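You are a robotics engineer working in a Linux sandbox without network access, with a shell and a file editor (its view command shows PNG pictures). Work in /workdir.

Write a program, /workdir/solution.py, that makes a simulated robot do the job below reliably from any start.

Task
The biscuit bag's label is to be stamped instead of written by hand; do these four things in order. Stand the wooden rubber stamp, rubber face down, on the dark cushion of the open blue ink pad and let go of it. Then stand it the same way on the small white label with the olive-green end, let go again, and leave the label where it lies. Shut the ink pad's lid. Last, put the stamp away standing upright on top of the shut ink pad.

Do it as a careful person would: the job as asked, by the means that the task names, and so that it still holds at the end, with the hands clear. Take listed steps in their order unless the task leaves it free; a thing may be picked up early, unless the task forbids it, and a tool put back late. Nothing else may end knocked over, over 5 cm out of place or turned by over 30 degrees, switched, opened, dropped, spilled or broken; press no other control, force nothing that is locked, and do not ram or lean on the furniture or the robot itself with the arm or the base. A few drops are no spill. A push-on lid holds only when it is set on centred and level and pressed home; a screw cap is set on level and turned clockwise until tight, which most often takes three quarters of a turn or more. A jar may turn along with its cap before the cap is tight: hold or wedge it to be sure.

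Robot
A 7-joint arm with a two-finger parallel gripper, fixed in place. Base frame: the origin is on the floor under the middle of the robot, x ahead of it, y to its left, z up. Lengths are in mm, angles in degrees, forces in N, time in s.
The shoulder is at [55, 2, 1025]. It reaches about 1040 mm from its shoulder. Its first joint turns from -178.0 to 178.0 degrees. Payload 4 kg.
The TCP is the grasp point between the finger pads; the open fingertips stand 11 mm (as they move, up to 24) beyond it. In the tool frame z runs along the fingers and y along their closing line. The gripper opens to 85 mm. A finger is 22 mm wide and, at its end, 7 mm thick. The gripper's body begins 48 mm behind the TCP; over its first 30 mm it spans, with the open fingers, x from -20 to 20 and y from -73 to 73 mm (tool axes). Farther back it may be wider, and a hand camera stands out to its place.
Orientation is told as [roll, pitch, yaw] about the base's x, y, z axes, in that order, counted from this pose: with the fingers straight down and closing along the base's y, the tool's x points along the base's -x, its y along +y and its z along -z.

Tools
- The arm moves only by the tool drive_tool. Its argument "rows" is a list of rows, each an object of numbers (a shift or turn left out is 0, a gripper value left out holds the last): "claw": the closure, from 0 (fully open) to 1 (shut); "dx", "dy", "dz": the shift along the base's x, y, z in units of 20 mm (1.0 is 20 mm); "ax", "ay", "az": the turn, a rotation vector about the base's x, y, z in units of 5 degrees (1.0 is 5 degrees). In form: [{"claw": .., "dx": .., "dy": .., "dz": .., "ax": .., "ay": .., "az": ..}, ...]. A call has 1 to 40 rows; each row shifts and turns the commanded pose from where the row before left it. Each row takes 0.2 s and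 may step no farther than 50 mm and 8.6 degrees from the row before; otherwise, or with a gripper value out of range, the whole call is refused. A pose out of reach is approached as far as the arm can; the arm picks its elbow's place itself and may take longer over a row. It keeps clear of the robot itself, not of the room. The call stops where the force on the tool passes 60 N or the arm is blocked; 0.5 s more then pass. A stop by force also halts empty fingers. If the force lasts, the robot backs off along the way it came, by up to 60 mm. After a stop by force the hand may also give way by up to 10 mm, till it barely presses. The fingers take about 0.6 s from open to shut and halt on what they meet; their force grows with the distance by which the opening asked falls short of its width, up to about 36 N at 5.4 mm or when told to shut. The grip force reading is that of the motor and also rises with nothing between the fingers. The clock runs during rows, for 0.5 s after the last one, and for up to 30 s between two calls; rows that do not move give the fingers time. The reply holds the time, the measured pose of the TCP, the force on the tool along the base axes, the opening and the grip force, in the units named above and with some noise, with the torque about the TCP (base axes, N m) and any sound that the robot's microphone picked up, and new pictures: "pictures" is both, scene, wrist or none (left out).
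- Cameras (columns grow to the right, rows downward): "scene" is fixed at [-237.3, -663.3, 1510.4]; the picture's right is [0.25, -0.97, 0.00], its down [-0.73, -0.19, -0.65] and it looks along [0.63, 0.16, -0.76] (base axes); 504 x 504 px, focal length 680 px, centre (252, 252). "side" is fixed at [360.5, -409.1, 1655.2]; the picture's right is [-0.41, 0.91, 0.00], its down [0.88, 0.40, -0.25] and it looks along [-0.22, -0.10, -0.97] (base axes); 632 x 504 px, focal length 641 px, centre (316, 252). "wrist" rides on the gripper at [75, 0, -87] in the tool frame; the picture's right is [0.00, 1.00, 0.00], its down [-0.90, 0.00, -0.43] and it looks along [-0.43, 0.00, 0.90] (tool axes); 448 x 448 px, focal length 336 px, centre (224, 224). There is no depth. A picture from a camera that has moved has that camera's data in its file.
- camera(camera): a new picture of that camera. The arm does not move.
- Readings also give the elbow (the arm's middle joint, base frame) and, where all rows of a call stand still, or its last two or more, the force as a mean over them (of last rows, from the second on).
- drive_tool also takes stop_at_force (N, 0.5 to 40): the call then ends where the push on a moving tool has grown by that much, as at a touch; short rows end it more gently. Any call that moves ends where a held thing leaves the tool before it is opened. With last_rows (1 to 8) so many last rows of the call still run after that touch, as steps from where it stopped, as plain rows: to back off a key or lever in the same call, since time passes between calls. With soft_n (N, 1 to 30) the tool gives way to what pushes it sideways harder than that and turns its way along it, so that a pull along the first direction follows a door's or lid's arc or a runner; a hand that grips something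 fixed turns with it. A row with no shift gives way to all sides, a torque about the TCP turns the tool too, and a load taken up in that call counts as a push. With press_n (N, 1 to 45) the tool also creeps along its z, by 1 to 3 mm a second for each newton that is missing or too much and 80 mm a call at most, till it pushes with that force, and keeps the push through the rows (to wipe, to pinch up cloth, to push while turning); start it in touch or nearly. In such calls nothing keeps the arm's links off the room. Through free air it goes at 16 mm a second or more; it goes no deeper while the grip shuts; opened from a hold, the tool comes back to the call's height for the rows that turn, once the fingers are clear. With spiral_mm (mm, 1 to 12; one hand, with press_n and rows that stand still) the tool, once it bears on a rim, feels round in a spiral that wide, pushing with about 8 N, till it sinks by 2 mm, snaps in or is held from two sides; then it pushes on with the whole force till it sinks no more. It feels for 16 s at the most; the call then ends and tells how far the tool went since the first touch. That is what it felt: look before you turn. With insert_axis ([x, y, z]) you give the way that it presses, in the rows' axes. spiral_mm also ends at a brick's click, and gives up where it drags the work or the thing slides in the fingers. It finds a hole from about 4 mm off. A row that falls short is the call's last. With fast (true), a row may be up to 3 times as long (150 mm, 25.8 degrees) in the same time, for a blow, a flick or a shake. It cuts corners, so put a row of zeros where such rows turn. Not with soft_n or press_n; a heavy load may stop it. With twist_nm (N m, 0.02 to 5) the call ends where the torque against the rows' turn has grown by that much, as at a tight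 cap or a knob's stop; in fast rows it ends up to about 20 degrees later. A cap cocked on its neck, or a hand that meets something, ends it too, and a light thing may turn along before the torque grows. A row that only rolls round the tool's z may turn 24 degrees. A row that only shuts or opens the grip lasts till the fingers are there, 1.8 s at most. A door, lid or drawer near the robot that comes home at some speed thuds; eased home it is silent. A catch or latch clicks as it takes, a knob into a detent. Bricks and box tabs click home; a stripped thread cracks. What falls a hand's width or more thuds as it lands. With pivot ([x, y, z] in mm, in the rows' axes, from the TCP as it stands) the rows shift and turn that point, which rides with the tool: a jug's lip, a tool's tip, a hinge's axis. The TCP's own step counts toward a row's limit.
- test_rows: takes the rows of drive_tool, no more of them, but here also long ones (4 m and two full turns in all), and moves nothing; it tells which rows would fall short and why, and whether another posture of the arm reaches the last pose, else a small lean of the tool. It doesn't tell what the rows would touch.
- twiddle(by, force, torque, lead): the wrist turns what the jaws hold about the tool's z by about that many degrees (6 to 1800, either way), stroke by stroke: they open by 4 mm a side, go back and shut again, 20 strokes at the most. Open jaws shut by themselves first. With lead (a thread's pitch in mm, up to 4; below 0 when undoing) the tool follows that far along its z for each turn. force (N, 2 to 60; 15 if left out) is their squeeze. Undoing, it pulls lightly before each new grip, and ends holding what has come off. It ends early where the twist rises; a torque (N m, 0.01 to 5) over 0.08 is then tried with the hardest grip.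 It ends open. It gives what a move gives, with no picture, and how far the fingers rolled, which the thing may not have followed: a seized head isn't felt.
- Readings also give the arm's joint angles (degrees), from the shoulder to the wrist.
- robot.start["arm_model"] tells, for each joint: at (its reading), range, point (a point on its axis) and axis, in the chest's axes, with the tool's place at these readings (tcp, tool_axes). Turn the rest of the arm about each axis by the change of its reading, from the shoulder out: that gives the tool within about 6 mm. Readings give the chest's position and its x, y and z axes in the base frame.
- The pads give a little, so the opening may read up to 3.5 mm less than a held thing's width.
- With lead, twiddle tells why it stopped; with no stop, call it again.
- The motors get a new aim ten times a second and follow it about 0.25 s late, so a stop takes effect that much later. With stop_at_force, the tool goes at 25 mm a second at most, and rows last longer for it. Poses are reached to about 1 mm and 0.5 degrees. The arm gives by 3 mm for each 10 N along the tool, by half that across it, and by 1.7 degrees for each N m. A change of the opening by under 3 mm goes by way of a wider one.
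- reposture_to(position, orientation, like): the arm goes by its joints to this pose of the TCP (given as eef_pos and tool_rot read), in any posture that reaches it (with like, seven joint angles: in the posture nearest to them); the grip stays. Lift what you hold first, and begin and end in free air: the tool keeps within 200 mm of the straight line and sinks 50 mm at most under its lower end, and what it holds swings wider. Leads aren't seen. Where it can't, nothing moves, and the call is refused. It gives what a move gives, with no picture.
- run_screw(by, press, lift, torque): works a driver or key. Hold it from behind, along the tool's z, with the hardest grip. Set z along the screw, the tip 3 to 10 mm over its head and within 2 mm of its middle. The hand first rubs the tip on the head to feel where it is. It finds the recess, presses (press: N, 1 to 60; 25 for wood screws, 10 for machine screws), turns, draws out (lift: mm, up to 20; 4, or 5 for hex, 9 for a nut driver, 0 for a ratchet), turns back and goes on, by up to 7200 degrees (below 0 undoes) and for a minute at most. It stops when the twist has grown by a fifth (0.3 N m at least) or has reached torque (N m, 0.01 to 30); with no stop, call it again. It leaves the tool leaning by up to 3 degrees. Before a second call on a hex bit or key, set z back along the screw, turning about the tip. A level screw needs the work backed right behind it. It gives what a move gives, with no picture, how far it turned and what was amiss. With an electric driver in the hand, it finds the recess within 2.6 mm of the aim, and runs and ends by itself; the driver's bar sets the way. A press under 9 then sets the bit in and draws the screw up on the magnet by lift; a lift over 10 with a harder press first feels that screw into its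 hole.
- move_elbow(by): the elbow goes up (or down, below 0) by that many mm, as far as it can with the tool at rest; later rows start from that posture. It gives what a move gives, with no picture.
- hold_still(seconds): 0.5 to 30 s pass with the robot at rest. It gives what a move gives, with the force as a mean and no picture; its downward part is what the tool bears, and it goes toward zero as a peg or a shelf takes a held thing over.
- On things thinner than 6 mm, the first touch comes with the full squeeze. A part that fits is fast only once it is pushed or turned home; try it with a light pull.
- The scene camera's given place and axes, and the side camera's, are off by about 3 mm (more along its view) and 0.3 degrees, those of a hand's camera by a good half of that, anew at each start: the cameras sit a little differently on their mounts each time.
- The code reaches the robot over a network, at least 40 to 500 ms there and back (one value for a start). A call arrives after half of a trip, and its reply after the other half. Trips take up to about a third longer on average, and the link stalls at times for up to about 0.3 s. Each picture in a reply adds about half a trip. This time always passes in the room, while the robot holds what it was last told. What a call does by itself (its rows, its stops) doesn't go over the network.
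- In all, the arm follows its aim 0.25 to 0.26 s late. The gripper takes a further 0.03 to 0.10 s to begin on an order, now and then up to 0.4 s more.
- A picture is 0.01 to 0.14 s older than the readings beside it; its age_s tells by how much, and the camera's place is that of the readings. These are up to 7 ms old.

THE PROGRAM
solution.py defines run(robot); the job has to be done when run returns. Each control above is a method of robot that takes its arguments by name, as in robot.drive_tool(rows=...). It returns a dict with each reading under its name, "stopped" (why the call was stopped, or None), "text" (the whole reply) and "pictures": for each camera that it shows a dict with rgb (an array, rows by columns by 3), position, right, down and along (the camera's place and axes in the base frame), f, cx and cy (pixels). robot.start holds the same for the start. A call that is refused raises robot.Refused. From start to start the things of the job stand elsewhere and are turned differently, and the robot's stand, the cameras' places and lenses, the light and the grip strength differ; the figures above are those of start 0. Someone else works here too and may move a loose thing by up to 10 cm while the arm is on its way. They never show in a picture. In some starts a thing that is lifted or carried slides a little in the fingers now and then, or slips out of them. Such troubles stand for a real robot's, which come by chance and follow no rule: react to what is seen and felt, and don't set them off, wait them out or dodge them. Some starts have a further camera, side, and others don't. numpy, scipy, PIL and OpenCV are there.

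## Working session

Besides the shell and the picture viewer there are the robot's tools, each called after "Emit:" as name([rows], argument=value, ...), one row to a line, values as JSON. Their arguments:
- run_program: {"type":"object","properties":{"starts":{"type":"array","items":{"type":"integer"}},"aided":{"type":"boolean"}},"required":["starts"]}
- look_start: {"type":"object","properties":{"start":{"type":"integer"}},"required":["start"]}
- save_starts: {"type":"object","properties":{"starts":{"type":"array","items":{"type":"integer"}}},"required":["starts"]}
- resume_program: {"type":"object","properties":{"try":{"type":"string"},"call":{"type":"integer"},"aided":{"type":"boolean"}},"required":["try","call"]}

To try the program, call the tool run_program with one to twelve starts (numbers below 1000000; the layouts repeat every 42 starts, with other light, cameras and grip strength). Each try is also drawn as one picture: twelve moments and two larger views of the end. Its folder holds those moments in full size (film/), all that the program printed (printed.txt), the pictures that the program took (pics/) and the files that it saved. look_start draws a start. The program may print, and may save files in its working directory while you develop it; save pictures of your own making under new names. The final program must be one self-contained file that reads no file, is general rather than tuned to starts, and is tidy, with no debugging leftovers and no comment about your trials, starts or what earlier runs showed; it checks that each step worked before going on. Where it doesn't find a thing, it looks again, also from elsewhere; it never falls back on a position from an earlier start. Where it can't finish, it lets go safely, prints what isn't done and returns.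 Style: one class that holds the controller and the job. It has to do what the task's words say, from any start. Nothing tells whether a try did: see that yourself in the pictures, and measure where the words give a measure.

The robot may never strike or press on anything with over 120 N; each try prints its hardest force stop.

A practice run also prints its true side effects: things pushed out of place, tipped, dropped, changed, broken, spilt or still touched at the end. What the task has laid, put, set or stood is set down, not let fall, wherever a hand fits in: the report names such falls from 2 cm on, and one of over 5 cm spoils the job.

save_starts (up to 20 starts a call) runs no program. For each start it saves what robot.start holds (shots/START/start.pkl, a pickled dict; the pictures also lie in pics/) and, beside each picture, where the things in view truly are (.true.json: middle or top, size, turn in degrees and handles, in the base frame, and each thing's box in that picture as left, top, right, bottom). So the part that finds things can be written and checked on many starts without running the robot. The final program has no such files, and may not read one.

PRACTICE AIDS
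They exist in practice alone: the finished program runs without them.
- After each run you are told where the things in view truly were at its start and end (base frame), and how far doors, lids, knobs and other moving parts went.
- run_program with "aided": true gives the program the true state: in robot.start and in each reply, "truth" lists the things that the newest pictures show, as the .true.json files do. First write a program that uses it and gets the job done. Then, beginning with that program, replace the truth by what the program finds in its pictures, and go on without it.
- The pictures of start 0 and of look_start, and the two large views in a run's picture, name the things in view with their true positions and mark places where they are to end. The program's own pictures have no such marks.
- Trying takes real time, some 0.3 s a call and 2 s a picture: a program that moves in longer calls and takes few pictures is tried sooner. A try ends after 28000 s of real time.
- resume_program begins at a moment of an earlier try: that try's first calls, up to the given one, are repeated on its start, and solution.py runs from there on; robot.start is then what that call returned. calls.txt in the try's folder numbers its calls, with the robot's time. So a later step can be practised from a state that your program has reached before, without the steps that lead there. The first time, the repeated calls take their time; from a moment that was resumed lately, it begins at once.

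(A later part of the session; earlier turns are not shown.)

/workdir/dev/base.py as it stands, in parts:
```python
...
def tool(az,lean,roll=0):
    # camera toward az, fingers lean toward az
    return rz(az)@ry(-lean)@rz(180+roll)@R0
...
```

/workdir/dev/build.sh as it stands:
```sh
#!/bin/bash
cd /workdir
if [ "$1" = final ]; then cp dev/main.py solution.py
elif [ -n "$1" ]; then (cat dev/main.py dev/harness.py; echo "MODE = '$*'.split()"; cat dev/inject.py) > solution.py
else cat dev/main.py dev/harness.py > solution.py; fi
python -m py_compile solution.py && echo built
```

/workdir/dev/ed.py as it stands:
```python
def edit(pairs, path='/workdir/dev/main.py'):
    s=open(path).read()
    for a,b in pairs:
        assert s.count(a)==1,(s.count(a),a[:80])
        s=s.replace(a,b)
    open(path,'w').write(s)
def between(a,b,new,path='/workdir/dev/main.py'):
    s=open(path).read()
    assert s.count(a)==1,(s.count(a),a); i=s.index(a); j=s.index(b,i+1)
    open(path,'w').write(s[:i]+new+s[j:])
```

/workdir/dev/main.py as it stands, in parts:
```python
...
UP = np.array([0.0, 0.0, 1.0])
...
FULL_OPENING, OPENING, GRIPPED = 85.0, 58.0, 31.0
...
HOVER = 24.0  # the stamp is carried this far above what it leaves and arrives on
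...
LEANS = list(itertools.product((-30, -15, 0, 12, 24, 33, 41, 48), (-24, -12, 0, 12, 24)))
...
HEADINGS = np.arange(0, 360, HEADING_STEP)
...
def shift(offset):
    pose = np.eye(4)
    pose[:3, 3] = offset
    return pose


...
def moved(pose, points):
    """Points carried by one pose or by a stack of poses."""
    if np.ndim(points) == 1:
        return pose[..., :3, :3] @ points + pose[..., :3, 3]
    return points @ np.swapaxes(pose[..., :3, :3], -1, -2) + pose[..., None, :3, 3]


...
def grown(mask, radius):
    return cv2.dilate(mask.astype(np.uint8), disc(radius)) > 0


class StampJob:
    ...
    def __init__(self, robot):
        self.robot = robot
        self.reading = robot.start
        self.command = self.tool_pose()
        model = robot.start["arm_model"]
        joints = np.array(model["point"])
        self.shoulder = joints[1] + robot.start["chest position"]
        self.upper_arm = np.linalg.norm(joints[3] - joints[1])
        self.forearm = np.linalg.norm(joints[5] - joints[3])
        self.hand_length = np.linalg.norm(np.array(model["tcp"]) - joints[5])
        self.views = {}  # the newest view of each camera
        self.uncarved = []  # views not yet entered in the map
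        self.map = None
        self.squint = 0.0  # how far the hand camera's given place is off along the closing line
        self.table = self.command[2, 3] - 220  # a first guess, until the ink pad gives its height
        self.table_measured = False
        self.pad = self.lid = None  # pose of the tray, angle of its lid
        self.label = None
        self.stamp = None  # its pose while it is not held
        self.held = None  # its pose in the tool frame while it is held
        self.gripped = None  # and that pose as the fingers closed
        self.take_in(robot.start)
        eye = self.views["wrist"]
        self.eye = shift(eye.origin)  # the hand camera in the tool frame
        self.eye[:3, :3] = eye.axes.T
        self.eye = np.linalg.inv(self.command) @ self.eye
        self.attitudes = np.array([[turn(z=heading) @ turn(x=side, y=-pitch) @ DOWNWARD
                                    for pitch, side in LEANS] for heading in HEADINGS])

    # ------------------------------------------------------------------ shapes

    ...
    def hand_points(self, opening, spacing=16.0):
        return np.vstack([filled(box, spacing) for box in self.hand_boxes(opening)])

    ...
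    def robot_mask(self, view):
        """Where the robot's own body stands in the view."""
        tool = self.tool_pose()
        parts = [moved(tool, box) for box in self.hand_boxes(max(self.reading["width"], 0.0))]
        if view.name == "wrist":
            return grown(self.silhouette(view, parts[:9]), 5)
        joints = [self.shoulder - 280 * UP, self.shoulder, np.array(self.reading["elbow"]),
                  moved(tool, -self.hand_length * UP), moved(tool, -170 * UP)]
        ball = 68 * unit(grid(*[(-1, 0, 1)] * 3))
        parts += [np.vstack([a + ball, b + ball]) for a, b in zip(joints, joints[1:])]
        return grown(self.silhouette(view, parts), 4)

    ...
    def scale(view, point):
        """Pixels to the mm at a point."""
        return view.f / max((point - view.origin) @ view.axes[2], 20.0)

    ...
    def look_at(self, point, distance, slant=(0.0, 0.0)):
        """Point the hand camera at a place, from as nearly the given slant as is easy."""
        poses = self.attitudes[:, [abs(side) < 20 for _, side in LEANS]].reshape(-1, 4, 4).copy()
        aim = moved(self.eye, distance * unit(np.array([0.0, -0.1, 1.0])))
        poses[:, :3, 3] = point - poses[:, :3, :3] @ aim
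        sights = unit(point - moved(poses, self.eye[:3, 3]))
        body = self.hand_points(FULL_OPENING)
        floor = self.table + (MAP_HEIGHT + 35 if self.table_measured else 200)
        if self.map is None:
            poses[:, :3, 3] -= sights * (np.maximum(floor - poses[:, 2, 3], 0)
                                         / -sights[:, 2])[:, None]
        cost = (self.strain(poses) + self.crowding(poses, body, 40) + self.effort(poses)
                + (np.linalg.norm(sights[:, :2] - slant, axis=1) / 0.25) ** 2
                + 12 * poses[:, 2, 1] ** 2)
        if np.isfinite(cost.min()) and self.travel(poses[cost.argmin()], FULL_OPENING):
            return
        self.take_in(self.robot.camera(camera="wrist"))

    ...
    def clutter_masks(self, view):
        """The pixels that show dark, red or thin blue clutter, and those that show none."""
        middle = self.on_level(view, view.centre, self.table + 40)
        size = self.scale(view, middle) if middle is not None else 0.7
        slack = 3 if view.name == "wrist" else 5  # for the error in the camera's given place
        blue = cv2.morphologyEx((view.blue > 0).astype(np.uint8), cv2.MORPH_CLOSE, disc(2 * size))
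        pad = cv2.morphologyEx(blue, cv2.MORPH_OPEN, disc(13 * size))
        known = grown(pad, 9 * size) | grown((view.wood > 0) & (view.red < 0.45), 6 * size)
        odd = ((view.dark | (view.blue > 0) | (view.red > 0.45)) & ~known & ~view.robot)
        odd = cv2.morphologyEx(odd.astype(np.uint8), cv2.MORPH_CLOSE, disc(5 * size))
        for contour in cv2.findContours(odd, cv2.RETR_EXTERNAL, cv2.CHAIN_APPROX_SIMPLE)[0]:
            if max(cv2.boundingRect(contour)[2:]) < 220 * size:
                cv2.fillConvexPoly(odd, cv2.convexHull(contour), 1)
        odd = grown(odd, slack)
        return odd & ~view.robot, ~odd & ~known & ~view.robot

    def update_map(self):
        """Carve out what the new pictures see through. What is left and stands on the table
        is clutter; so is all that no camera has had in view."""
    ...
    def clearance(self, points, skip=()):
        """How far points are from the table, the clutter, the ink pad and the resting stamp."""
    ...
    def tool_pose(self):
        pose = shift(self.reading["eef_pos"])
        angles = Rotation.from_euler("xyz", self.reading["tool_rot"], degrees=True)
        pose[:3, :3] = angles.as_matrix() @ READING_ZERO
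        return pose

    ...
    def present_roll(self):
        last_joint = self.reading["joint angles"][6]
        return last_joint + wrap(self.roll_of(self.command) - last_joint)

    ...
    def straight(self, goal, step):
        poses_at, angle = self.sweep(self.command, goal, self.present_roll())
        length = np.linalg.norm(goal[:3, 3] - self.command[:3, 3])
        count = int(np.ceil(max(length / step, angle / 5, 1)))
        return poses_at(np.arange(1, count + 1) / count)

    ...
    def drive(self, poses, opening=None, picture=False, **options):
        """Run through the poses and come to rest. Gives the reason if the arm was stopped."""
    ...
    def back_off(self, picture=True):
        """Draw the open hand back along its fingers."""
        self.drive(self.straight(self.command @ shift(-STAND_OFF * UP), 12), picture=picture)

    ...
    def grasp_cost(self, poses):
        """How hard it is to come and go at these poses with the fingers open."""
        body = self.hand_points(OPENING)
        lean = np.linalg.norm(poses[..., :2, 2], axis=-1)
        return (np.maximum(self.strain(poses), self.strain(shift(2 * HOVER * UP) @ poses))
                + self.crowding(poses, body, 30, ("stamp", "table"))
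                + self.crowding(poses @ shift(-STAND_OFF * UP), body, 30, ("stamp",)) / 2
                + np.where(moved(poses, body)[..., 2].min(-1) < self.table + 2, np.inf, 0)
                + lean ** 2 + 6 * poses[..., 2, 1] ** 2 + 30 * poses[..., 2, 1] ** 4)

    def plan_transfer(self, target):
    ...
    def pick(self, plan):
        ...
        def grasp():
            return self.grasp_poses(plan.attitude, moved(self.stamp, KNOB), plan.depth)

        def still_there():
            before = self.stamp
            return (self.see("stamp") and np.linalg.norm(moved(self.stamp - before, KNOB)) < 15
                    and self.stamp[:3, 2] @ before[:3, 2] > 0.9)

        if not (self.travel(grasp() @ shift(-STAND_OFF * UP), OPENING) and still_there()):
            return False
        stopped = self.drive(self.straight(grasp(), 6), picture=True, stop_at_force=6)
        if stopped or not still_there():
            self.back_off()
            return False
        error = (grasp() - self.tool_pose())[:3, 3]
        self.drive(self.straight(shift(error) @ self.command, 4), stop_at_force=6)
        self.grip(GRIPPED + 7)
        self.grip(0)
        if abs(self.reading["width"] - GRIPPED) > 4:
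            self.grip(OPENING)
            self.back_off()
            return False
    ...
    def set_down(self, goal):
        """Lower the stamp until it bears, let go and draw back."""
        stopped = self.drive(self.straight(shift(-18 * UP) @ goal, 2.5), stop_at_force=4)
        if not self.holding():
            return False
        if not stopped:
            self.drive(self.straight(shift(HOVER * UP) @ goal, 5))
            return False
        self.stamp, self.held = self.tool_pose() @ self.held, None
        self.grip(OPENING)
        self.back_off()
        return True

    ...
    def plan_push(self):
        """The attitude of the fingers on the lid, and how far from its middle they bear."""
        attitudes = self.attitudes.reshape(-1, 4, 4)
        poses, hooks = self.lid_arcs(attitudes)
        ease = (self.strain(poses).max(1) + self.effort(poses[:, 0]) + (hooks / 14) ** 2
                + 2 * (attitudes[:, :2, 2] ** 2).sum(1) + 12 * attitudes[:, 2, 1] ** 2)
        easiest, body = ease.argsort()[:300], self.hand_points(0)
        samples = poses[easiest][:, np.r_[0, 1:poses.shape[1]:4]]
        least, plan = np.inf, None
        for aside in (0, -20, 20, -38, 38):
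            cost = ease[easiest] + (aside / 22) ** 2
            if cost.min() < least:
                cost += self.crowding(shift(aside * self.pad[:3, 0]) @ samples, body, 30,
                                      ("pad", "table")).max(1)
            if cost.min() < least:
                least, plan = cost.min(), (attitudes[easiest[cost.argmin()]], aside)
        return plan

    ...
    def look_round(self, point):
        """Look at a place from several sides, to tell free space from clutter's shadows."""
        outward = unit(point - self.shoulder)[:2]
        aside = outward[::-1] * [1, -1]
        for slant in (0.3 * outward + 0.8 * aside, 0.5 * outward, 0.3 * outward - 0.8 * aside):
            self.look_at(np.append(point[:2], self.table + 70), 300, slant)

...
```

View /workdir/dev/b.png

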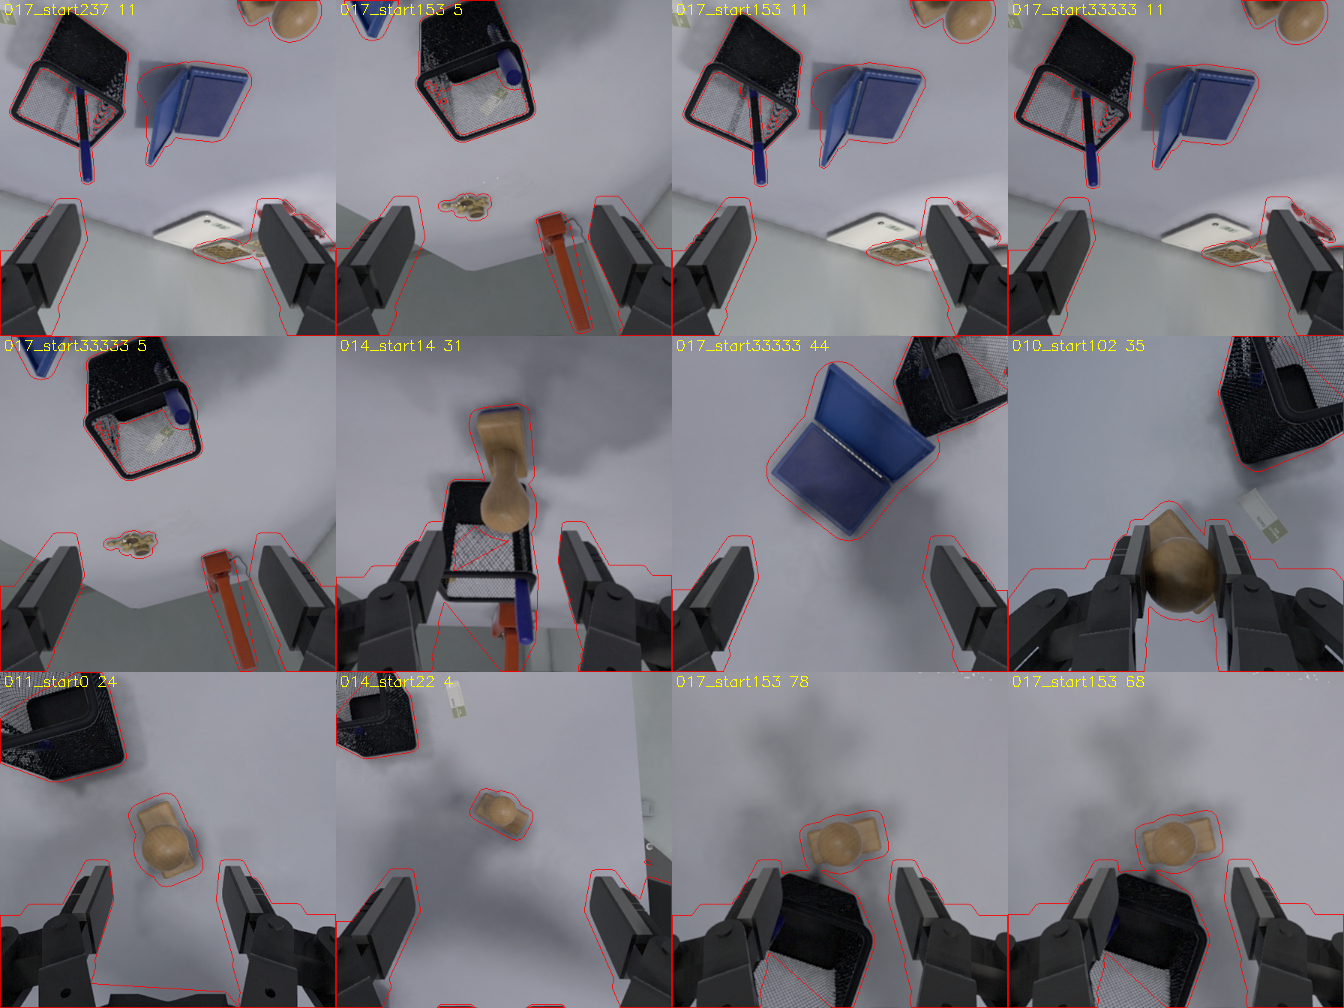

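```bash
cd /workdir/dev; python - <<'E'
from ed import *
edit([
("""        size = self.scale(view, middle) if middle is not None else 0.7
        slack = 3 if view.name == "wrist" else 5  # for the error in the camera's given place
""","""        size = self.scale(view, middle) if middle is not None else 0.7
        slack = 5  # for the error in the camera's given place
        if view.name == "wrist":
            size, slack = view.f / max(view.origin[2] - self.table - 40, 60), 3
"""),
("""        odd = grown(odd, slack)
        return odd & ~view.robot, ~odd & ~known & ~view.robot
""","""        odd = grown(odd, slack)
        regions = ndimage.label(~odd & ~known & ~view.robot)[0]
        wide = np.bincount(regions.ravel()) > 0.07 * regions.size  # a pocket may be seen through mesh
        return odd & ~view.robot, wide[regions] & (regions > 0)
"""),
("""        self.gripped = None  # and that pose as the fingers closed
""","""        self.gripped = None  # and that pose as the fingers closed
        self.bumps = []  # poses on the way to which the hand met something
"""),
("""        lean = np.linalg.norm(poses[..., :2, 2], axis=-1)
        return (""","""        lean = np.linalg.norm(poses[..., :2, 2], axis=-1)
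        bumped = sum((np.abs(poses - bump) < (0.3, 0.3, 0.3, 25)).all((-1, -2)) for bump in self.bumps)
        return ("""),
("+ 30 * poses[..., 2, 1] ** 4)","+ 30 * poses[..., 2, 1] ** 4\n                + 15 * bumped)"),
("""        if stopped or not still_there():
            self.back_off()
""","""        if stopped:
            self.bumps.append(grasp())
        if stopped or not still_there():
            self.back_off()
"""),
("""        if not stopped:
            self.drive(self.straight(shift(HOVER * UP) @ goal, 5))
            return False
""","""        tool = self.tool_pose()
        hemmed_in = self.clearance(moved(tool, self.hand_points(GRIPPED)), ("table",)).min() < 40
        if not stopped or (hemmed_in and tool[2, 3] > goal[2, 3] + 9):  # the hand may have touched
            self.bumps.append(goal)
            self.drive(self.straight(shift(HOVER * UP) @ goal, 5))
            return False
"""),
("""        attitudes = self.attitudes.reshape(-1, 4, 4)
        poses, hooks""","""        attitudes = self.mild_attitudes
        poses, hooks"""),
("""        poses = self.attitudes[:, [abs(side) < 20 for _, side in LEANS]].reshape(-1, 4, 4).copy()
""","""        poses = self.mild_attitudes.copy()
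"""),
("""                                    for pitch, side in LEANS] for heading in HEADINGS])
""","""                                    for pitch, side in LEANS] for heading in HEADINGS])
        self.mild_attitudes = self.attitudes[:, [abs(side) < 20 for _, side in LEANS]].reshape(-1, 4, 4)
"""),
])
E
cd ..; time python dev/t12.py runs/010_start10[127]* runs/010_start111 runs/011_start0 runs/014_start{14,22,37} runs/016_start153 runs/017_*
```

```text
729 views 0 bad
real	1m2.595s
user	1m1.464s
sys	0m1.561s
```

View /workdir/dev/b.png

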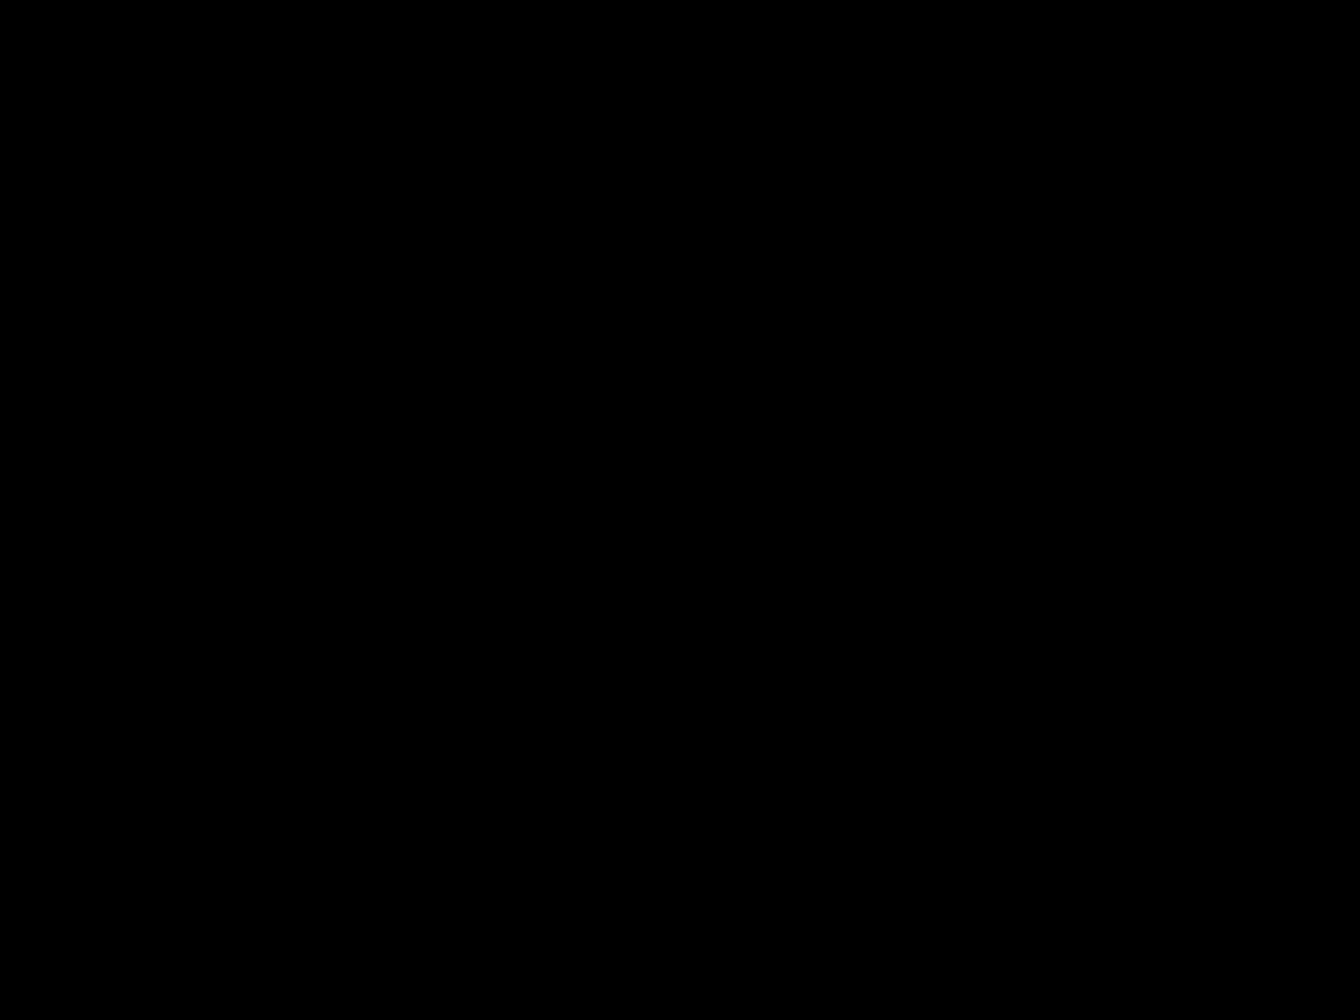

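```bash
cd /workdir/dev; python - <<'E'
from ed import *
edit([
("""        aside = outward[::-1] * [1, -1]
""","""        aside = outward[::-1] * [1, -1] * np.copysign(1, self.present_roll())
"""),
])
E
./build.sh
```

```text
built
```

Emit:
run_program(starts=[153,33333,195,279], aided=true)

```text
start 153: the program ran to its end; ended at 213 s after 57 calls; force stops 0; side effects: none; picture: runs/018_start153/film.png
truly, at the start (base frame, mm): rubber stamp middle [146.0, -538.0, 789.0], turned 123.0 degrees; ink pad middle [288.0, -581.0, 757.0], turned 171.0 degrees; sticky label middle [161.0, -793.0, 752.0], turned 172.0 degrees; ink pad lid middle [280.0, -638.0, 788.0], turned to 115.1 degrees (shut 0.0, open 180.0); blue marker pen middle [257.0, -727.0, 822.0], turned -102.0 degrees; mesh pen holder middle [219.0, -728.0, 796.0], turned -131.0 degrees; blue marker cap middle [246.0, -739.0, 768.0], turned -102.0 degrees; backing paper middle [161.0, -793.0, 750.0], turned 172.0 degrees
truly, at the end (base frame, mm): rubber stamp middle [289.0, -576.0, 805.0], turned 176.0 degrees; ink pad middle [289.0, -577.0, 757.0], turned 174.0 degrees; sticky label middle [161.0, -793.0, 752.0], turned 172.0 degrees; ink pad lid middle [289.0, -577.0, 765.0], turned to -0.0 degrees (shut 0.0, open 180.0); blue marker pen middle [257.0, -727.0, 822.0], turned -102.0 degrees; mesh pen holder middle [219.0, -728.0, 796.0], turned -131.0 degrees; blue marker cap middle [246.0, -739.0, 768.0], turned -102.0 degrees; backing paper middle [161.0, -793.0, 750.0], turned 172.0 degrees; kitchen scale tare button middle [659.0, -533.0, 769.0], slid to -0.0 (shut 0.0, open 2.0)
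truly, parts that move: ink pad lid turns from 0 (shut) to 180 (open) degrees: 115.1 at the start, -0 to 115.2 on the way, -0 at the end; kitchen scale tare button slides from 0 (shut) to 2 (open) mm: -0 at the start, -0 to -0 on the way, -0 at the end
Done: find the ink pad, the label and the stamp.
Done: stand the stamp on the cushion.
Done: stand the stamp on the label.
Done: shut the lid.
Done: stand the stamp on the shut ink pad.

start 33333: the program ran to its end; ended at 212 s after 57 calls; force stops 0; side effects: none; picture: runs/018_start33333/film.png
truly, at the start (base frame, mm): rubber stamp middle [146.0, -538.0, 789.0], turned 123.0 degrees; ink pad middle [288.0, -581.0, 757.0], turned 171.0 degrees; sticky label middle [161.0, -793.0, 752.0], turned 172.0 degrees; ink pad lid middle [280.0, -638.0, 788.0], turned to 115.1 degrees (shut 0.0, open 180.0)
truly, at the end (base frame, mm): rubber stamp middle [290.0, -575.0, 805.0], turned 173.0 degrees; ink pad middle [290.0, -577.0, 757.0], turned 174.0 degrees; sticky label middle [151.0, -792.0, 752.0], turned 173.0 degrees; ink pad lid middle [290.0, -577.0, 765.0], turned to -0.0 degrees (shut 0.0, open 180.0); blue marker pen middle [257.0, -727.0, 822.0], turned -102.0 degrees; mesh pen holder middle [219.0, -728.0, 796.0], turned -131.0 degrees; blue marker cap middle [246.0, -739.0, 768.0], turned -102.0 degrees; backing paper middle [151.0, -792.0, 750.0], turned 173.0 degrees; kitchen scale tare button middle [659.0, -533.0, 769.0], slid to -0.0 (shut 0.0, open 2.0)
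truly, parts that move: ink pad lid turns from 0 (shut) to 180 (open) degrees: 115.1 at the start, -0 to 115.2 on the way, -0 at the end; kitchen scale tare button slides from 0 (shut) to 2 (open) mm: -0 at the start, -0 to -0 on the way, -0 at the end
Done: find the ink pad, the label and the stamp.
Done: stand the stamp on the cushion.
Done: stand the stamp on the label.
Done: shut the lid.
Done: stand the stamp on the shut ink pad.

start 195: the program ran to its end; ended at 268 s after 82 calls; force stops 0; side effects: none; picture: runs/018_start195/film.png
truly, at the start (base frame, mm): rubber stamp middle [146.0, -538.0, 789.0], turned 123.0 degrees; ink pad middle [289.0, -581.0, 757.0], turned 171.0 degrees; sticky label middle [161.0, -793.0, 752.0], turned 172.0 degrees; ink pad lid middle [280.0, -638.0, 788.0], turned to 115.1 degrees (shut 0.0, open 180.0); blue marker pen middle [258.0, -727.0, 822.0], turned -102.0 degrees; mesh pen holder middle [219.0, -728.0, 796.0], turned -131.0 degrees; blue marker cap middle [247.0, -738.0, 768.0], turned -102.0 degrees
truly, at the end (base frame, mm): rubber stamp middle [146.0, -538.0, 789.0], turned 123.0 degrees; ink pad middle [289.0, -581.0, 757.0], turned 171.0 degrees; sticky label middle [161.0, -793.0, 752.0], turned 172.0 degrees; ink pad lid middle [280.0, -638.0, 788.0], turned to 115.1 degrees (shut 0.0, open 180.0); blue marker pen middle [258.0, -727.0, 822.0], turned -102.0 degrees; mesh pen holder middle [219.0, -728.0, 796.0], turned -131.0 degrees; blue marker cap middle [247.0, -738.0, 768.0], turned -102.0 degrees; kitchen scale tare button middle [659.0, -533.0, 769.0], slid to -0.0 (shut 0.0, open 2.0); backing paper middle [161.0, -793.0, 750.0], turned 172.0 degrees
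truly, parts that move: ink pad lid turns from 0 (shut) to 180 (open) degrees: 115.1 at the start, 115.1 to 115.1 on the way, 115.1 at the end; kitchen scale tare button slides from 0 (shut) to 2 (open) mm: -0 at the start, -0 to -0 on the way, -0 at the end
Done: find the ink pad, the label and the stamp.
Stopped: the stamp would not stand on the cushion. Not done: stand the stamp on the cushion; stand the stamp on the label; shut the lid; stand the stamp on the shut ink pad.

start 279: the program ran to its end; ended at 258 s after 69 calls; force stops 0; side effects: ink pad was pushed out of place; picture: runs/018_start279/film.png
truly, at the start (base frame, mm): rubber stamp middle [146.0, -538.0, 789.0], turned 123.0 degrees; ink pad middle [289.0, -581.0, 757.0], turned 171.0 degrees; sticky label middle [161.0, -793.0, 752.0], turned 172.0 degrees; ink pad lid middle [280.0, -638.0, 788.0], turned to 115.1 degrees (shut 0.0, open 180.0)
truly, at the end (base frame, mm): rubber stamp middle [401.0, -467.0, 805.0], turned -53.0 degrees; ink pad middle [403.0, -466.0, 757.0], turned 146.0 degrees; sticky label middle [164.0, -796.0, 752.0], turned 172.0 degrees; ink pad lid middle [403.0, -466.0, 765.0], turned to -0.0 degrees (shut 0.0, open 180.0); blue marker pen middle [258.0, -727.0, 822.0], turned -102.0 degrees; mesh pen holder middle [219.0, -728.0, 796.0], turned -131.0 degrees; blue marker cap middle [247.0, -738.0, 768.0], turned -102.0 degrees; backing paper middle [164.0, -796.0, 750.0], turned 172.0 degrees; kitchen scale middle [760.0, -548.0, 759.0], turned -131.0 degrees
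truly, parts that move: ink pad lid turns from 0 (shut) to 180 (open) degrees: 115.1 at the start, -0 to 147.2 on the way, -0 at the end; kitchen scale tare button slides from 0 (shut) to 2 (open) mm: -0 at the start, -0 to -0 on the way, -0 at the end
Done: find the ink pad, the label and the stamp.
Done: stand the stamp on the cushion.
Done: stand the stamp on the label.
Done: shut the lid.
Done: stand the stamp on the shut ink pad.
```

```bash
cd /workdir; cut -c1-235 runs/018_start195/log.txt | grep -v "loose" | sed -n '/>transfer cushion/,$p' | head -30; echo ------; cut -c1-235 runs/018_start279/log.txt | grep -v "spot\|loose" | sed -n '/>push_lid/,$p' | head -40; echo -----;  cut -c1-235 runs/018_start33333/log.txt | grep -v "spot\|loose" | grep -B8 -A3 "MOVED sticky"
```

```text
  60.7 p10  >transfer cushion
  60.7 p10   >plan_transfer cushion
  60.7 p10   <plan_transfer {'attitude': [[-0.34, 0.94, 0.0], [0.0, 0.0, -1.0]], 'depth': array([1.]), 'skew': np.int64(0)} 3.5s
  60.7 p10   >pick
  67.9 p11    drive n=11 op=58.0  -> [ 147.2 -540.3  886.4] z[ 0.  0. -1.] roll -79 off 2.4/0.3 w=58.1 g=0.2 F=[-0.5, -0.6, -0.2] j=[-82, 40, -2, 78, 1, 61, -80] 
  67.9 p11      spot stamp ['wrist'] [(0.89, 1.0, [144, -542, 766])]
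  67.9 p11    see stamp True [ 144.  -542.1  765.8] yaw 121.8 tilt 5.2 ERR [-5.5 -4.7 15.7] -1.2 truetilt 0 
  72.3 p12    drive n=11 op=None {'stop_at_force': 6} -> [ 139.6 -545.5  826.5] z[ 0.  0. -1.] roll -79 off 2.9/0.3 w=58.1 g=0.1 F=[-0.3, -0.1, -0.7] j=[-83, 45, -2, 81, 2, 54, -79] 
  72.3 p12      spot stamp ['wrist'] [(0.8, 0.99, [127, -555, 785])]
  72.3 p12    see stamp False  
  75.2 p13    drive n=5 op=None  -> [ 140.1 -545.1  887. ] z[ 0.  0. -1.] roll -79 off 2.7/0.3 w=58.1 g=0.1 F=[-0.3, 0.5, 0.3] j=[-83, 41, -2, 78, 1, 62, -79] 
  75.2 p13   <pick False 2.5s
  75.2 p13   >find stamp
  75.2 p15      spot stamp ['scene', 'wrist', 'side'] [(0.99, 1.0, [147, -538, 747]), (0.83, 1.0, [120, -534, 766]), (0.91, 0.32, [148, -536, 766])]
  83.8 p16    drive n=10 op=85.0  -> [ 188.  -504.5  914.5] z[-0.31 -0.26 -0.91] roll -79 off 1.9/0.2 w=85.0 g=0.1 F=[-0.2, -0.3, 0.1] j=[-59, 32, 5, 94, 27, 52, -93] 
  83.8 p16      spot stamp ['wrist'] [(0.91, 1.0, [145, -537, 766])]
  83.8 p16    see stamp True [ 145.5 -537.4  765.7] yaw 122.9 tilt 2.3 ERR [ 1.   0.3 15.6] -0.1 truetilt 0 
  83.8 p16   >find pad
  83.8 p18      spot pad ['scene', 'wrist', 'side'] [(0.95, 0.74, [288, -577, 766]), (0.88, 0.9, [254, -574, 766]), (0.95, 0.36, [286, -582, 766])]
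  88.9 p19    drive n=9 op=85.0  -> [ 323.2 -537.9  932.3] z[-0.26 -0.31 -0.91] roll -79 off 2.5/0.4 w=85.0 g=0.1 F=[0.6, 0.5, -0.1] j=[-52, 41, 0, 74, 26, 63, -89] 
  88.9 p19      spot pad ['wrist'] [(0.89, 1.0, [292, -581, 766])]
  88.9 p19    see pad True [ 291.7 -581.4  765.7] yaw 171.5 tilt 0.0 ERR [ 2.7 -0.4 15.7] 0.5 truetilt 0 lid 110
  88.9 p19  <transfer False 14.2s
  88.9 p19  >transfer cushion
  88.9 p19   >plan_transfer cushion
  88.9 p19   <plan_transfer {'attitude': [[-0.34, 0.94, 0.0], [0.0, 0.0, -1.0]], 'depth': array([1.]), 'skew': np.int64(0)} 4.4s
  88.9 p19   >pick
  96.9 p20    drive n=11 op=58.0  -> [ 148.  -540.1  887.4] z[-0.  0. -1.] roll -80 off 2.2/0.3 w=58.1 g=0.1 F=[-0.1, 0.0, 0.1] j=[-83, 40, -3, 78, 2, 62, -81] 
  96.9 p20      spot stamp ['wrist'] [(0.89, 1.0, [144, -542, 766])]
  96.9 p20    see stamp True [ 143.9 -542.1  765.8] yaw 122.2 tilt 5.2 ERR [-5.5 -4.7 15.7] -0.8 truetilt 0 
------
 141.7 p29  >push_lid
 141.7 p29   >plan_push
 141.7 p29   <plan_push (array([-0.24, -0.17, -0.96]), -38) 7.4s
 153.0 p30   drive n=11 op=0  -> [ 322.2 -690.7  828.7] z[-0.24 -0.17 -0.96] roll -38 off 1.4/0.4 w=0.2 g=22.1 F=[-0.9, 0.8, -1.3] j=[-62, 76, 2, 14, 15, 88, -38] 
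 153.0 p30   see pad False  
 153.0 p30   !!! MOVED ink pad [289.0, -581.0, 757.0] -> [400.0, -470.0, 757.0] 
 153.0 p30   !!! MOVED ink pad lid [280.0, -638.0, 788.0] -> [363.0, -529.0, 773.0] 147.2
 164.9 p30   drive n=39 op=None {'stop_at_force': 8} -> [ 333.2 -565.   784.1] z[-0.24 -0.17 -0.96] roll -44 off 1.0/0.3 w=0.2 g=22.5 F=[-0.3, -0.4, 0.5] j=[-55, 58, 2, 65, 18, 58, -53] 
 166.2 p30   drive n=2 op=None  -> [ 332.9 -564.7  799.4] z[-0.24 -0.17 -0.96] roll -44 off 1.1/0.2 w=0.2 g=22.3 F=[0.5, -0.2, 0.8] j=[-55, 56, 2, 65, 18, 60, -53] 
 168.1 p30   drive n=5 op=None  -> [ 347.  -555.   856.5] z[-0.24 -0.17 -0.96] roll -46 off 0.8/0.2 w=0.2 g=22.1 F=[-1.1, 0.9, -0.2] j=[-54, 52, 2, 62, 17, 67, -52] 
 168.1 p30  >find pad
 174.8 p33   drive n=9 op=85.0  -> [ 405.2 -412.4  916.7] z[-0.   -0.41 -0.91] roll -51 off 1.4/0.2 w=85.1 g=0.1 F=[0.8, 0.8, 0.4] j=[-37, 29, 4, 100, 27, 39, -69] 
 174.8 p33   see pad True [ 398.4 -470.5  749.7] yaw 147.7 tilt 0.0 ERR [-1.6 -0.5 -0.3] -0.3 truetilt 0 lid 148
 174.8 p33  >push_lid
 174.8 p33   >plan_push
 174.8 p33   <plan_push (array([ 0.69,  0.31, -0.65]), 20) 6.1s
 187.9 p34   drive n=23 op=0  -> [ 264.8 -570.7  808.4] z[ 0.69  0.31 -0.65] roll 100 off 0.4/0.3 w=0.0 g=23.2 F=[0.7, -0.4, 1.0] j=[-110, 85, -71, 49, 23, 80, 82] 
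 187.9 p34   see pad True [ 400.5 -469.5  749.7] yaw 147.4 tilt 0.0 ERR [ 0.5  0.5 -0.3] -0.6 truetilt 0 lid 147
 187.9 p34   !!! MOVED ink pad lid [363.0, -529.0, 773.0] -> [402.0, -467.0, 768.0] 4.4
 197.7 p34   !!! MOVED ink pad lid [402.0, -467.0, 768.0] -> [403.0, -466.0, 765.0] -0.0
 199.5 p34   drive n=46 op=None {'stop_at_force': 8} -> [ 376.7 -450.1  790.4] z[ 0.69  0.31 -0.65] roll 89 off 7.6/0.2 w=0.0 g=23.9 F=[0.2, -0.3, 1.2] j=[-110, 82, -70, 81, 26, 53, 69] STOP in row 6: the force on the tool changed by a
 200.8 p34   drive n=2 op=None  -> [ 376.2 -450.   805.2] z[ 0.69  0.31 -0.65] roll 89 off 0.5/0.1 w=0.0 g=23.6 F=[0.2, -1.1, -0.8] j=[-110, 81, -70, 81, 25, 53, 68] 
 202.7 p34   drive n=5 op=None  -> [ 334.4 -468.7  843.7] z[ 0.69  0.31 -0.65] roll 94 off 1.1/0.1 w=0.0 g=23.9 F=[0.6, -0.3, 0.0] j=[-114, 78, -72, 78, 23, 61, 70] 
 202.7 p34  >find pad
 202.7 p36   >raise_elbow
 210.9 p37   drive n=9 op=85.0  -> [ 354.1 -483.3  917.1] z[ 0.39  0.14 -0.91] roll 91 off 0.6/0.4 w=84.8 g=0.1 F=[-0.9, -0.3, -0.5] j=[-73, 41, -2, 77, -25, 65, 102] 
 210.9 p37   see pad True [ 402.1 -465.9  749.7] yaw 146.1 tilt 0.0 ERR [-0.9  0.1 -0.3] 0.1 truetilt 0 lid 1
 210.9 p37  >transfer lid
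 210.9 p37   >plan_transfer lid
 210.9 p37   <plan_transfer {'attitude': [[-0.73, 0.55, -0.4], [0.18, -0.41, -0.89]], 'depth': array([7.]), 'skew': np.int64(340)} 1.8s
 210.9 p37   >pick
 220.1 p38    drive n=29 op=58.0  -> [ 150.3 -765.3  868.9] z[ 0.18 -0.41 -0.89] roll -44 off 1.9/0.3 w=57.8 g=0.0 F=[0.5, 0.2, 0.2] j=[-74, 58, 33, 57, -48, 51, -18] 
 220.1 p38    see stamp True [ 159.6 -793.   750. ] yaw 173.9 tilt 3.6 ERR [-0.  -0.7 -2.1] 0.9 truetilt 4 
 223.8 p39    drive n=11 op=None {'stop_at_force': 6} -> [ 160.6 -790.9  815.2] z[ 0.18 -0.41 -0.89] roll -44 off 2.4/0.2 w=57.8 g=0.1 F=[-0.5, -0.6, -0.2] j=[-75, 65, 32, 51, -49, 50, -20] 
 223.8 p39    see stamp True [ 159.1 -794.   750.2] yaw -7.2 tilt 5.0 ERR [ 0.5 -0.5 -1.9] -0.2 truetilt 4 
 225.3 p39    drive n=1 op=None {'stop_at_force': 6} -> [ 163.4 -790.3  818. ] z[ 0.18 -0.41 -0.89] roll -45 off 1.6/0.3 w=57.8 g=0.2 F=[0.0, 0.1, 0.1] j=[-75, 65, 32, 51, -49, 50, -20] 
 226.7 p39    drive n=2 op=38.0  -> [ 163.4 -790.3  817.9] z[ 0.18 -0.41 -0.89] roll -45 off 1.7/0.3 w=38.2 g=0.0 F=[0.2, 0.1, 0.3] j=[-75, 65, 32, 51, -49, 50, -20] 
 228.2 p39    drive n=2 op=0  -> [ 163.1 -790.6  820.1] z[ 0.18 -0.41 -0.89] roll -45 off 1.7/0.3 w=32.0 g=30.6 F=[-0.1, 0.1, 1.8] j=[-75, 65, 32, 51, -49, 50, -20] 
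 228.2 p39    !!! MOVED sticky label [161.0, -793.0, 752.0] -> [164.0, -796.0, 752.0] 
 228.2 p39    !!! MOVED backing paper [161.0, -793.0, 750.0] -> [164.0, -796.0, 750.0] 
-----
 118.2 p20    see label True [ 162.3 -792.3  750.6] yaw 172.2 tilt 0.0 ERR [1.3 0.7 0.6] 0.2 truetilt 0 
 122.1 p21    drive n=10 op=None  -> [ 161.  -790.9  836.5] z[ 0.03 -0.3  -0.95] roll -47 off 1.6/0.1 w=30.3 g=25.8 F=[-0.4, -1.0, -0.6] j=[-82, 69, 1, 29, -1, 65, -46] 
 122.1 p21    held True [ 160.6 -792.4  776.2] yaw -7.8 tilt 0.9 ERR [-0.8  1.   3.2] -0.8 truetilt 0 knob [ 1.5  0.2 -0.5]
 122.1 p21    see label False  
 122.1 p21    >has_moved label
 122.1 p23    <has_moved False 1.3s
 122.1 p23    >set_down
 127.6 p23     drive n=17 op=None {'stop_at_force': 4} -> [ 161.1 -790.5  816.8] z[ 0.03 -0.3  -0.95] roll -47 off 22.0/0.6 w=30.3 g=25.4 F=[-0.5, 0.1, 0.1] j=[-82, 70, 2, 30, -1, 62, -46] STOP in row 11: the force on the tool changed 
 127.6 p23     !!! MOVED sticky label [161.0, -793.0, 752.0] -> [151.0, -792.0, 752.0] 
 127.6 p23     !!! MOVED backing paper [161.0, -793.0, 751.0] -> [151.0, -792.0, 750.0] 
 129.0 p23     drive n=2 op=58.0  -> [ 161.1 -790.5  816.8] z[ 0.03 -0.3  -0.95] roll -47 off 0.0/0.0 w=57.8 g=0.0 F=[-0.4, -0.5, 0.2] j=[-82, 70, 2, 30, -1, 62, -46] 
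 131.0 p24     drive n=6 op=None  -> [ 159.7 -772.7  873.9] z[ 0.03 -0.3  -0.95] roll -47 off 0.6/0.0 w=57.8 g=0.0 F=[-0.1, -0.1, 0.2] j=[-82, 63, 2, 35, -1, 64, -46] 
```

```bash
cd /workdir; sed -n '/^.*/p' runs/018_start279/calls.txt | sed -n 38,50p | cut -c1-200; ls runs/018_start279/film runs/018_start279/pics | grep -v json | tr '\n' ' '; cat dev/mont.py
```

```text
38 141.7 s drive_tool
39 153.0 s drive_tool
40 164.9 s drive_tool
41 166.2 s drive_tool
42 168.1 s drive_tool
43 168.2 s camera
44 168.4 s camera
45 174.8 s drive_tool
46 187.9 s drive_tool
47 197.7 s drive_tool
48 199.5 s drive_tool
49 200.8 s drive_tool
50 202.7 s drive_tool
runs/018_start279/film: 00_0s.png 01_26s.png 02_41s.png 03_69s.png 04_85s.png 05_109s.png 06_125s.png 07_135s.png 08_165s.png 09_200s.png 10_220s.png 11_258s.png  runs/018_start279/pics: 000_scene.png 000_side.png 000_wrist.png 001_wrist.png 003_wrist.png 004_wrist.png 006_wrist.png 008_wrist.png 010_wrist.png 012_wrist.png 013_wrist.png 015_wrist.png 017_wrist.png 019_wrist.png 024_wrist.png 025_wrist.png 027_wrist.png 031_wrist.png 032_wrist.png 034_wrist.png 039_wrist.png 040_wrist.png 042_wrist.png 043_scene.png 044_side.png 047_wrist.png 049_scene.png 050_side.png 051_scene.png 052_side.png 053_wrist.png 054_wrist.png 060_scene.png 061_side.png 062_wrist.png 063_wrist.png 070_scene.png 071_side.png 073_wrist.png 074_wrist.png 076_wrist.png 080_wrist.png 083_wrist.png 084_wrist.png 085_scene.png 086_side.png 089_wrist.png import sys,glob,cv2,numpy as np
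from PIL import Image
out=sys.argv[1]; n=int(sys.argv[2]); sz=int(sys.argv[3]); ims=[]
for f in sys.argv[4:]:
    im=np.array(Image.open(f).convert('RGB')); im=cv2.resize(im,(sz,sz),interpolation=cv2.INTER_AREA)
    im=(255*(im/255.)**0.75).astype(np.uint8)
    cv2.putText(im,f.split('/')[-1][:-4],(5,18),0,0.5,(255,255,0),1); ims.append(im)
while len(ims)%n: ims.append(ims[0]*0)
Image.fromarray(np.vstack([np.hstack(ims[i:i+n]) for i in range(0,len(ims),n)])).save(out)
```

View /workdir/runs/018_start279/film.png

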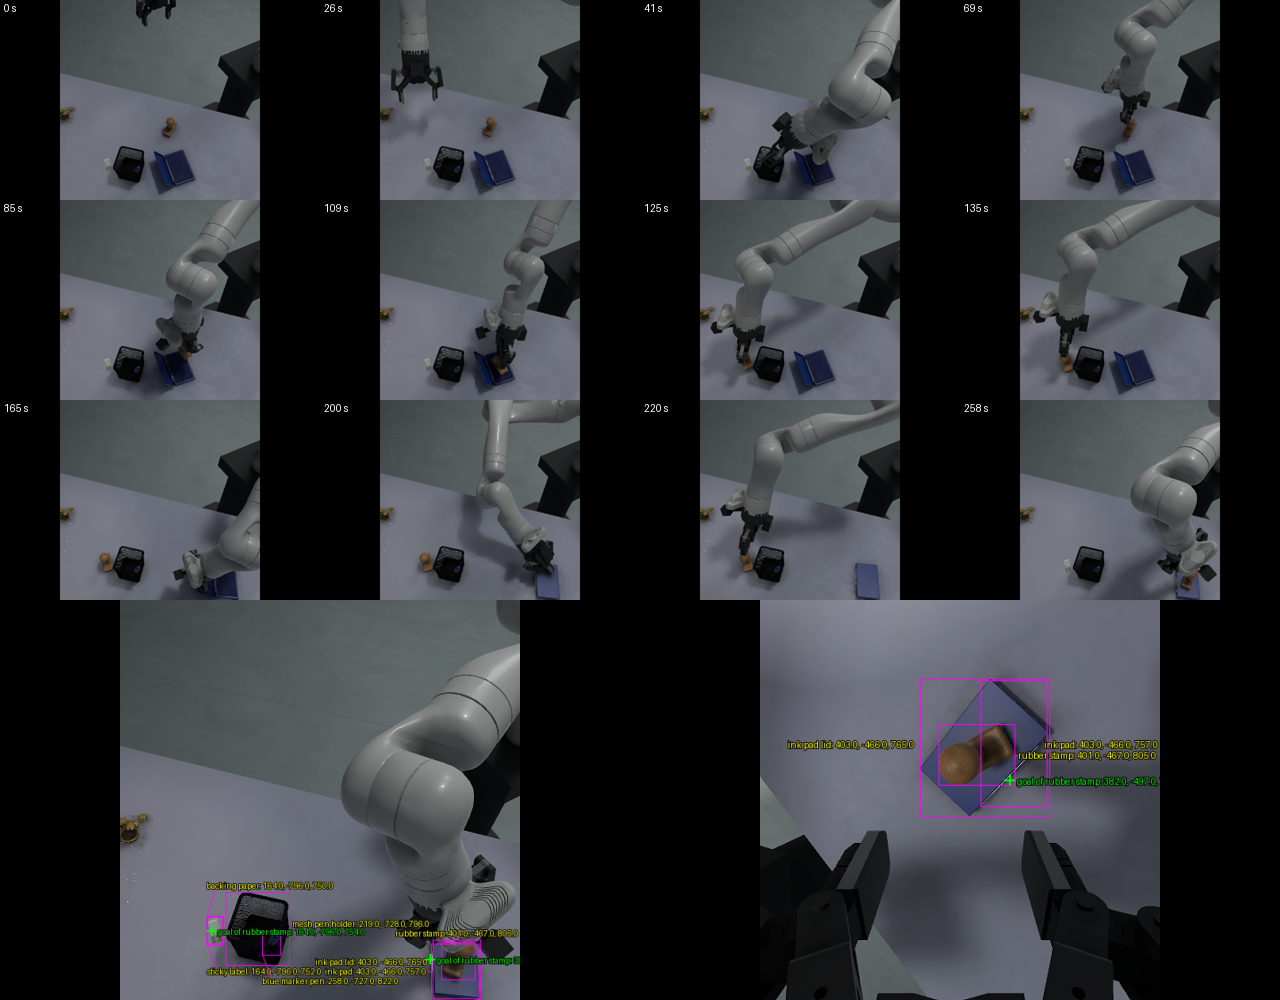

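```bash
cd /workdir; P=runs/018_start279/pics; python dev/mont.py dev/a.png 3 448 $P/053_wrist.png $P/054_wrist.png $P/060_scene.png $P/061_side.png $P/062_wrist.png $P/063_wrist.png; for r in 018_start279 018_start153 018_start33333 017_start237; do cut -c1-235 runs/$r/log.txt | grep -B4 -A7 ">push_lid" | grep -v spot | head -12; echo; done
```

```text
 141.7 p29   drive n=16 op=85.0  -> [ 288.7 -520.6  917.2] z[ 0.   -0.41 -0.91] roll -31 off 0.4/0.2 w=84.9 g=0.1 F=[-0.3, -0.3, 0.1] j=[-60, 29, 0, 98, 22, 33, -46] 
 141.7 p29   see pad True [ 286.6 -581.4  749.7] yaw 171.2 tilt 0.0 ERR [-2.4 -0.4 -0.3] 0.2 truetilt 0 lid 116
 141.7 p29  >push_lid
 141.7 p29   >plan_push
 141.7 p29   <plan_push (array([-0.24, -0.17, -0.96]), -38) 7.4s
 153.0 p30   drive n=11 op=0  -> [ 322.2 -690.7  828.7] z[-0.24 -0.17 -0.96] roll -38 off 1.4/0.4 w=0.2 g=22.1 F=[-0.9, 0.8, -1.3] j=[-62, 76, 2, 14, 15, 88, -38] 
 153.0 p30   see pad False  
 153.0 p30   !!! MOVED ink pad [289.0, -581.0, 757.0] -> [400.0, -470.0, 757.0] 
 153.0 p30   !!! MOVED ink pad lid [280.0, -638.0, 788.0] -> [363.0, -529.0, 773.0] 147.2
--
 174.8 p33   drive n=9 op=85.0  -> [ 405.2 -412.4  916.7] z[-0.   -0.41 -0.91] roll -51 off 1.4/0.2 w=85.1 g=0.1 F=[0.8, 0.8, 0.4] j=[-37, 29, 4, 100, 27, 39, -69] 
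 174.8 p33   see pad True [ 398.4 -470.5  749.7] yaw 147.7 tilt 0.0 ERR [-1.6 -0.5 -0.3] -0.3 truetilt 0 lid 148

 141.1 p29   drive n=15 op=85.0  -> [ 289.1 -526.6  917.8] z[-0.   -0.41 -0.91] roll -30 off 0.3/0.2 w=85.2 g=0.1 F=[-0.5, 0.0, -0.4] j=[-57, 30, 5, 97, 17, 33, -42] 
 141.1 p29   see pad True [ 288.5 -581.3  750.3] yaw 171.4 tilt 0.0 ERR [ 0.5 -0.3  0.3] 0.4 truetilt 0 lid 116
 141.1 p29  >push_lid
 141.1 p29   >plan_push
 141.1 p29   <plan_push (array([-0.24, -0.17, -0.96]), -38) 8.0s
 153.0 p30   drive n=11 op=0  -> [ 325.8 -690.7  829.3] z[-0.24 -0.17 -0.96] roll -38 off 1.3/0.2 w=0.1 g=30.9 F=[0.1, -0.3, 0.7] j=[-61, 76, 8, 13, 10, 88, -37] 
 153.0 p30   see pad False  
 153.0 p30   !!! MOVED ink pad [288.0, -581.0, 757.0] -> [289.0, -577.0, 757.0] 
 153.0 p30   !!! MOVED ink pad lid [280.0, -638.0, 788.0] -> [289.0, -577.0, 765.0] -0.0

 139.2 p29   drive n=15 op=85.0  -> [ 300.  -535.   918.6] z[-0.07 -0.4  -0.92] roll -43 off 1.2/0.3 w=85.4 g=0.0 F=[0.3, 0.3, -0.5] j=[-53, 33, 7, 92, 18, 39, -54] 
 139.2 p29   see pad True [ 287.4 -579.5  750.6] yaw 171.3 tilt 0.0 ERR [-0.6  1.5  0.6] 0.3 truetilt 0 lid 116
 139.2 p29  >push_lid
 139.2 p29   >plan_push
 139.2 p29   <plan_push (array([-0.24, -0.17, -0.96]), -38) 6.9s
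 149.9 p30   drive n=11 op=0  -> [ 324.9 -689.5  830.1] z[-0.24 -0.16 -0.96] roll -38 off 1.0/0.6 w=0.3 g=20.9 F=[0.7, 0.4, -0.9] j=[-62, 77, 6, 12, 11, 89, -37] 
 149.9 p30   see pad False  
 149.9 p30   !!! MOVED ink pad [288.0, -581.0, 757.0] -> [290.0, -577.0, 757.0] 
 149.9 p30   !!! MOVED ink pad lid [280.0, -638.0, 788.0] -> [290.0, -577.0, 765.0] -0.0

 139.2 p30   drive n=15 op=85.0  -> [ 299.3 -526.8  919.2] z[-0.07 -0.4  -0.91] roll -44 off 0.3/0.4 w=84.8 g=0.1 F=[0.1, -0.1, -0.4] j=[-58, 32, -2, 93, 28, 40, -62] 
 139.2 p30   see pad True [ 286.8 -582.8  751.6] yaw 171.1 tilt 0.0 ERR [-2.2 -1.8  1.6] 0.1 truetilt 0 lid 116
 139.2 p30  >push_lid
 139.2 p30   >plan_push
 139.2 p30   <plan_push (array([-0.24, -0.17, -0.96]), -38) 8.1s
 151.1 p31   drive n=11 op=0  -> [ 323.  -692.9  830.4] z[-0.24 -0.17 -0.96] roll -39 off 1.2/0.5 w=0.1 g=33.2 F=[-0.9, 0.4, 0.4] j=[-63, 78, -3, 11, 20, 90, -38] 
 151.1 p31   see pad False  
 151.1 p31   !!! MOVED ink pad lid [280.0, -638.0, 788.0] -> [289.0, -578.0, 765.0] -0.0
 163.0 p31   drive n=39 op=None {'stop_at_force': 8} -> [ 334.5 -567.3  791.8] z[-0.24 -0.17 -0.96] roll -45 off 5.6/0.5 w=0.1 g=33.9 F=[0.0, -0.9, 1.9] j=[-58, 58, -3, 64, 23, 61, -56] STOP in row 40: the force on the tool changed by 
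```

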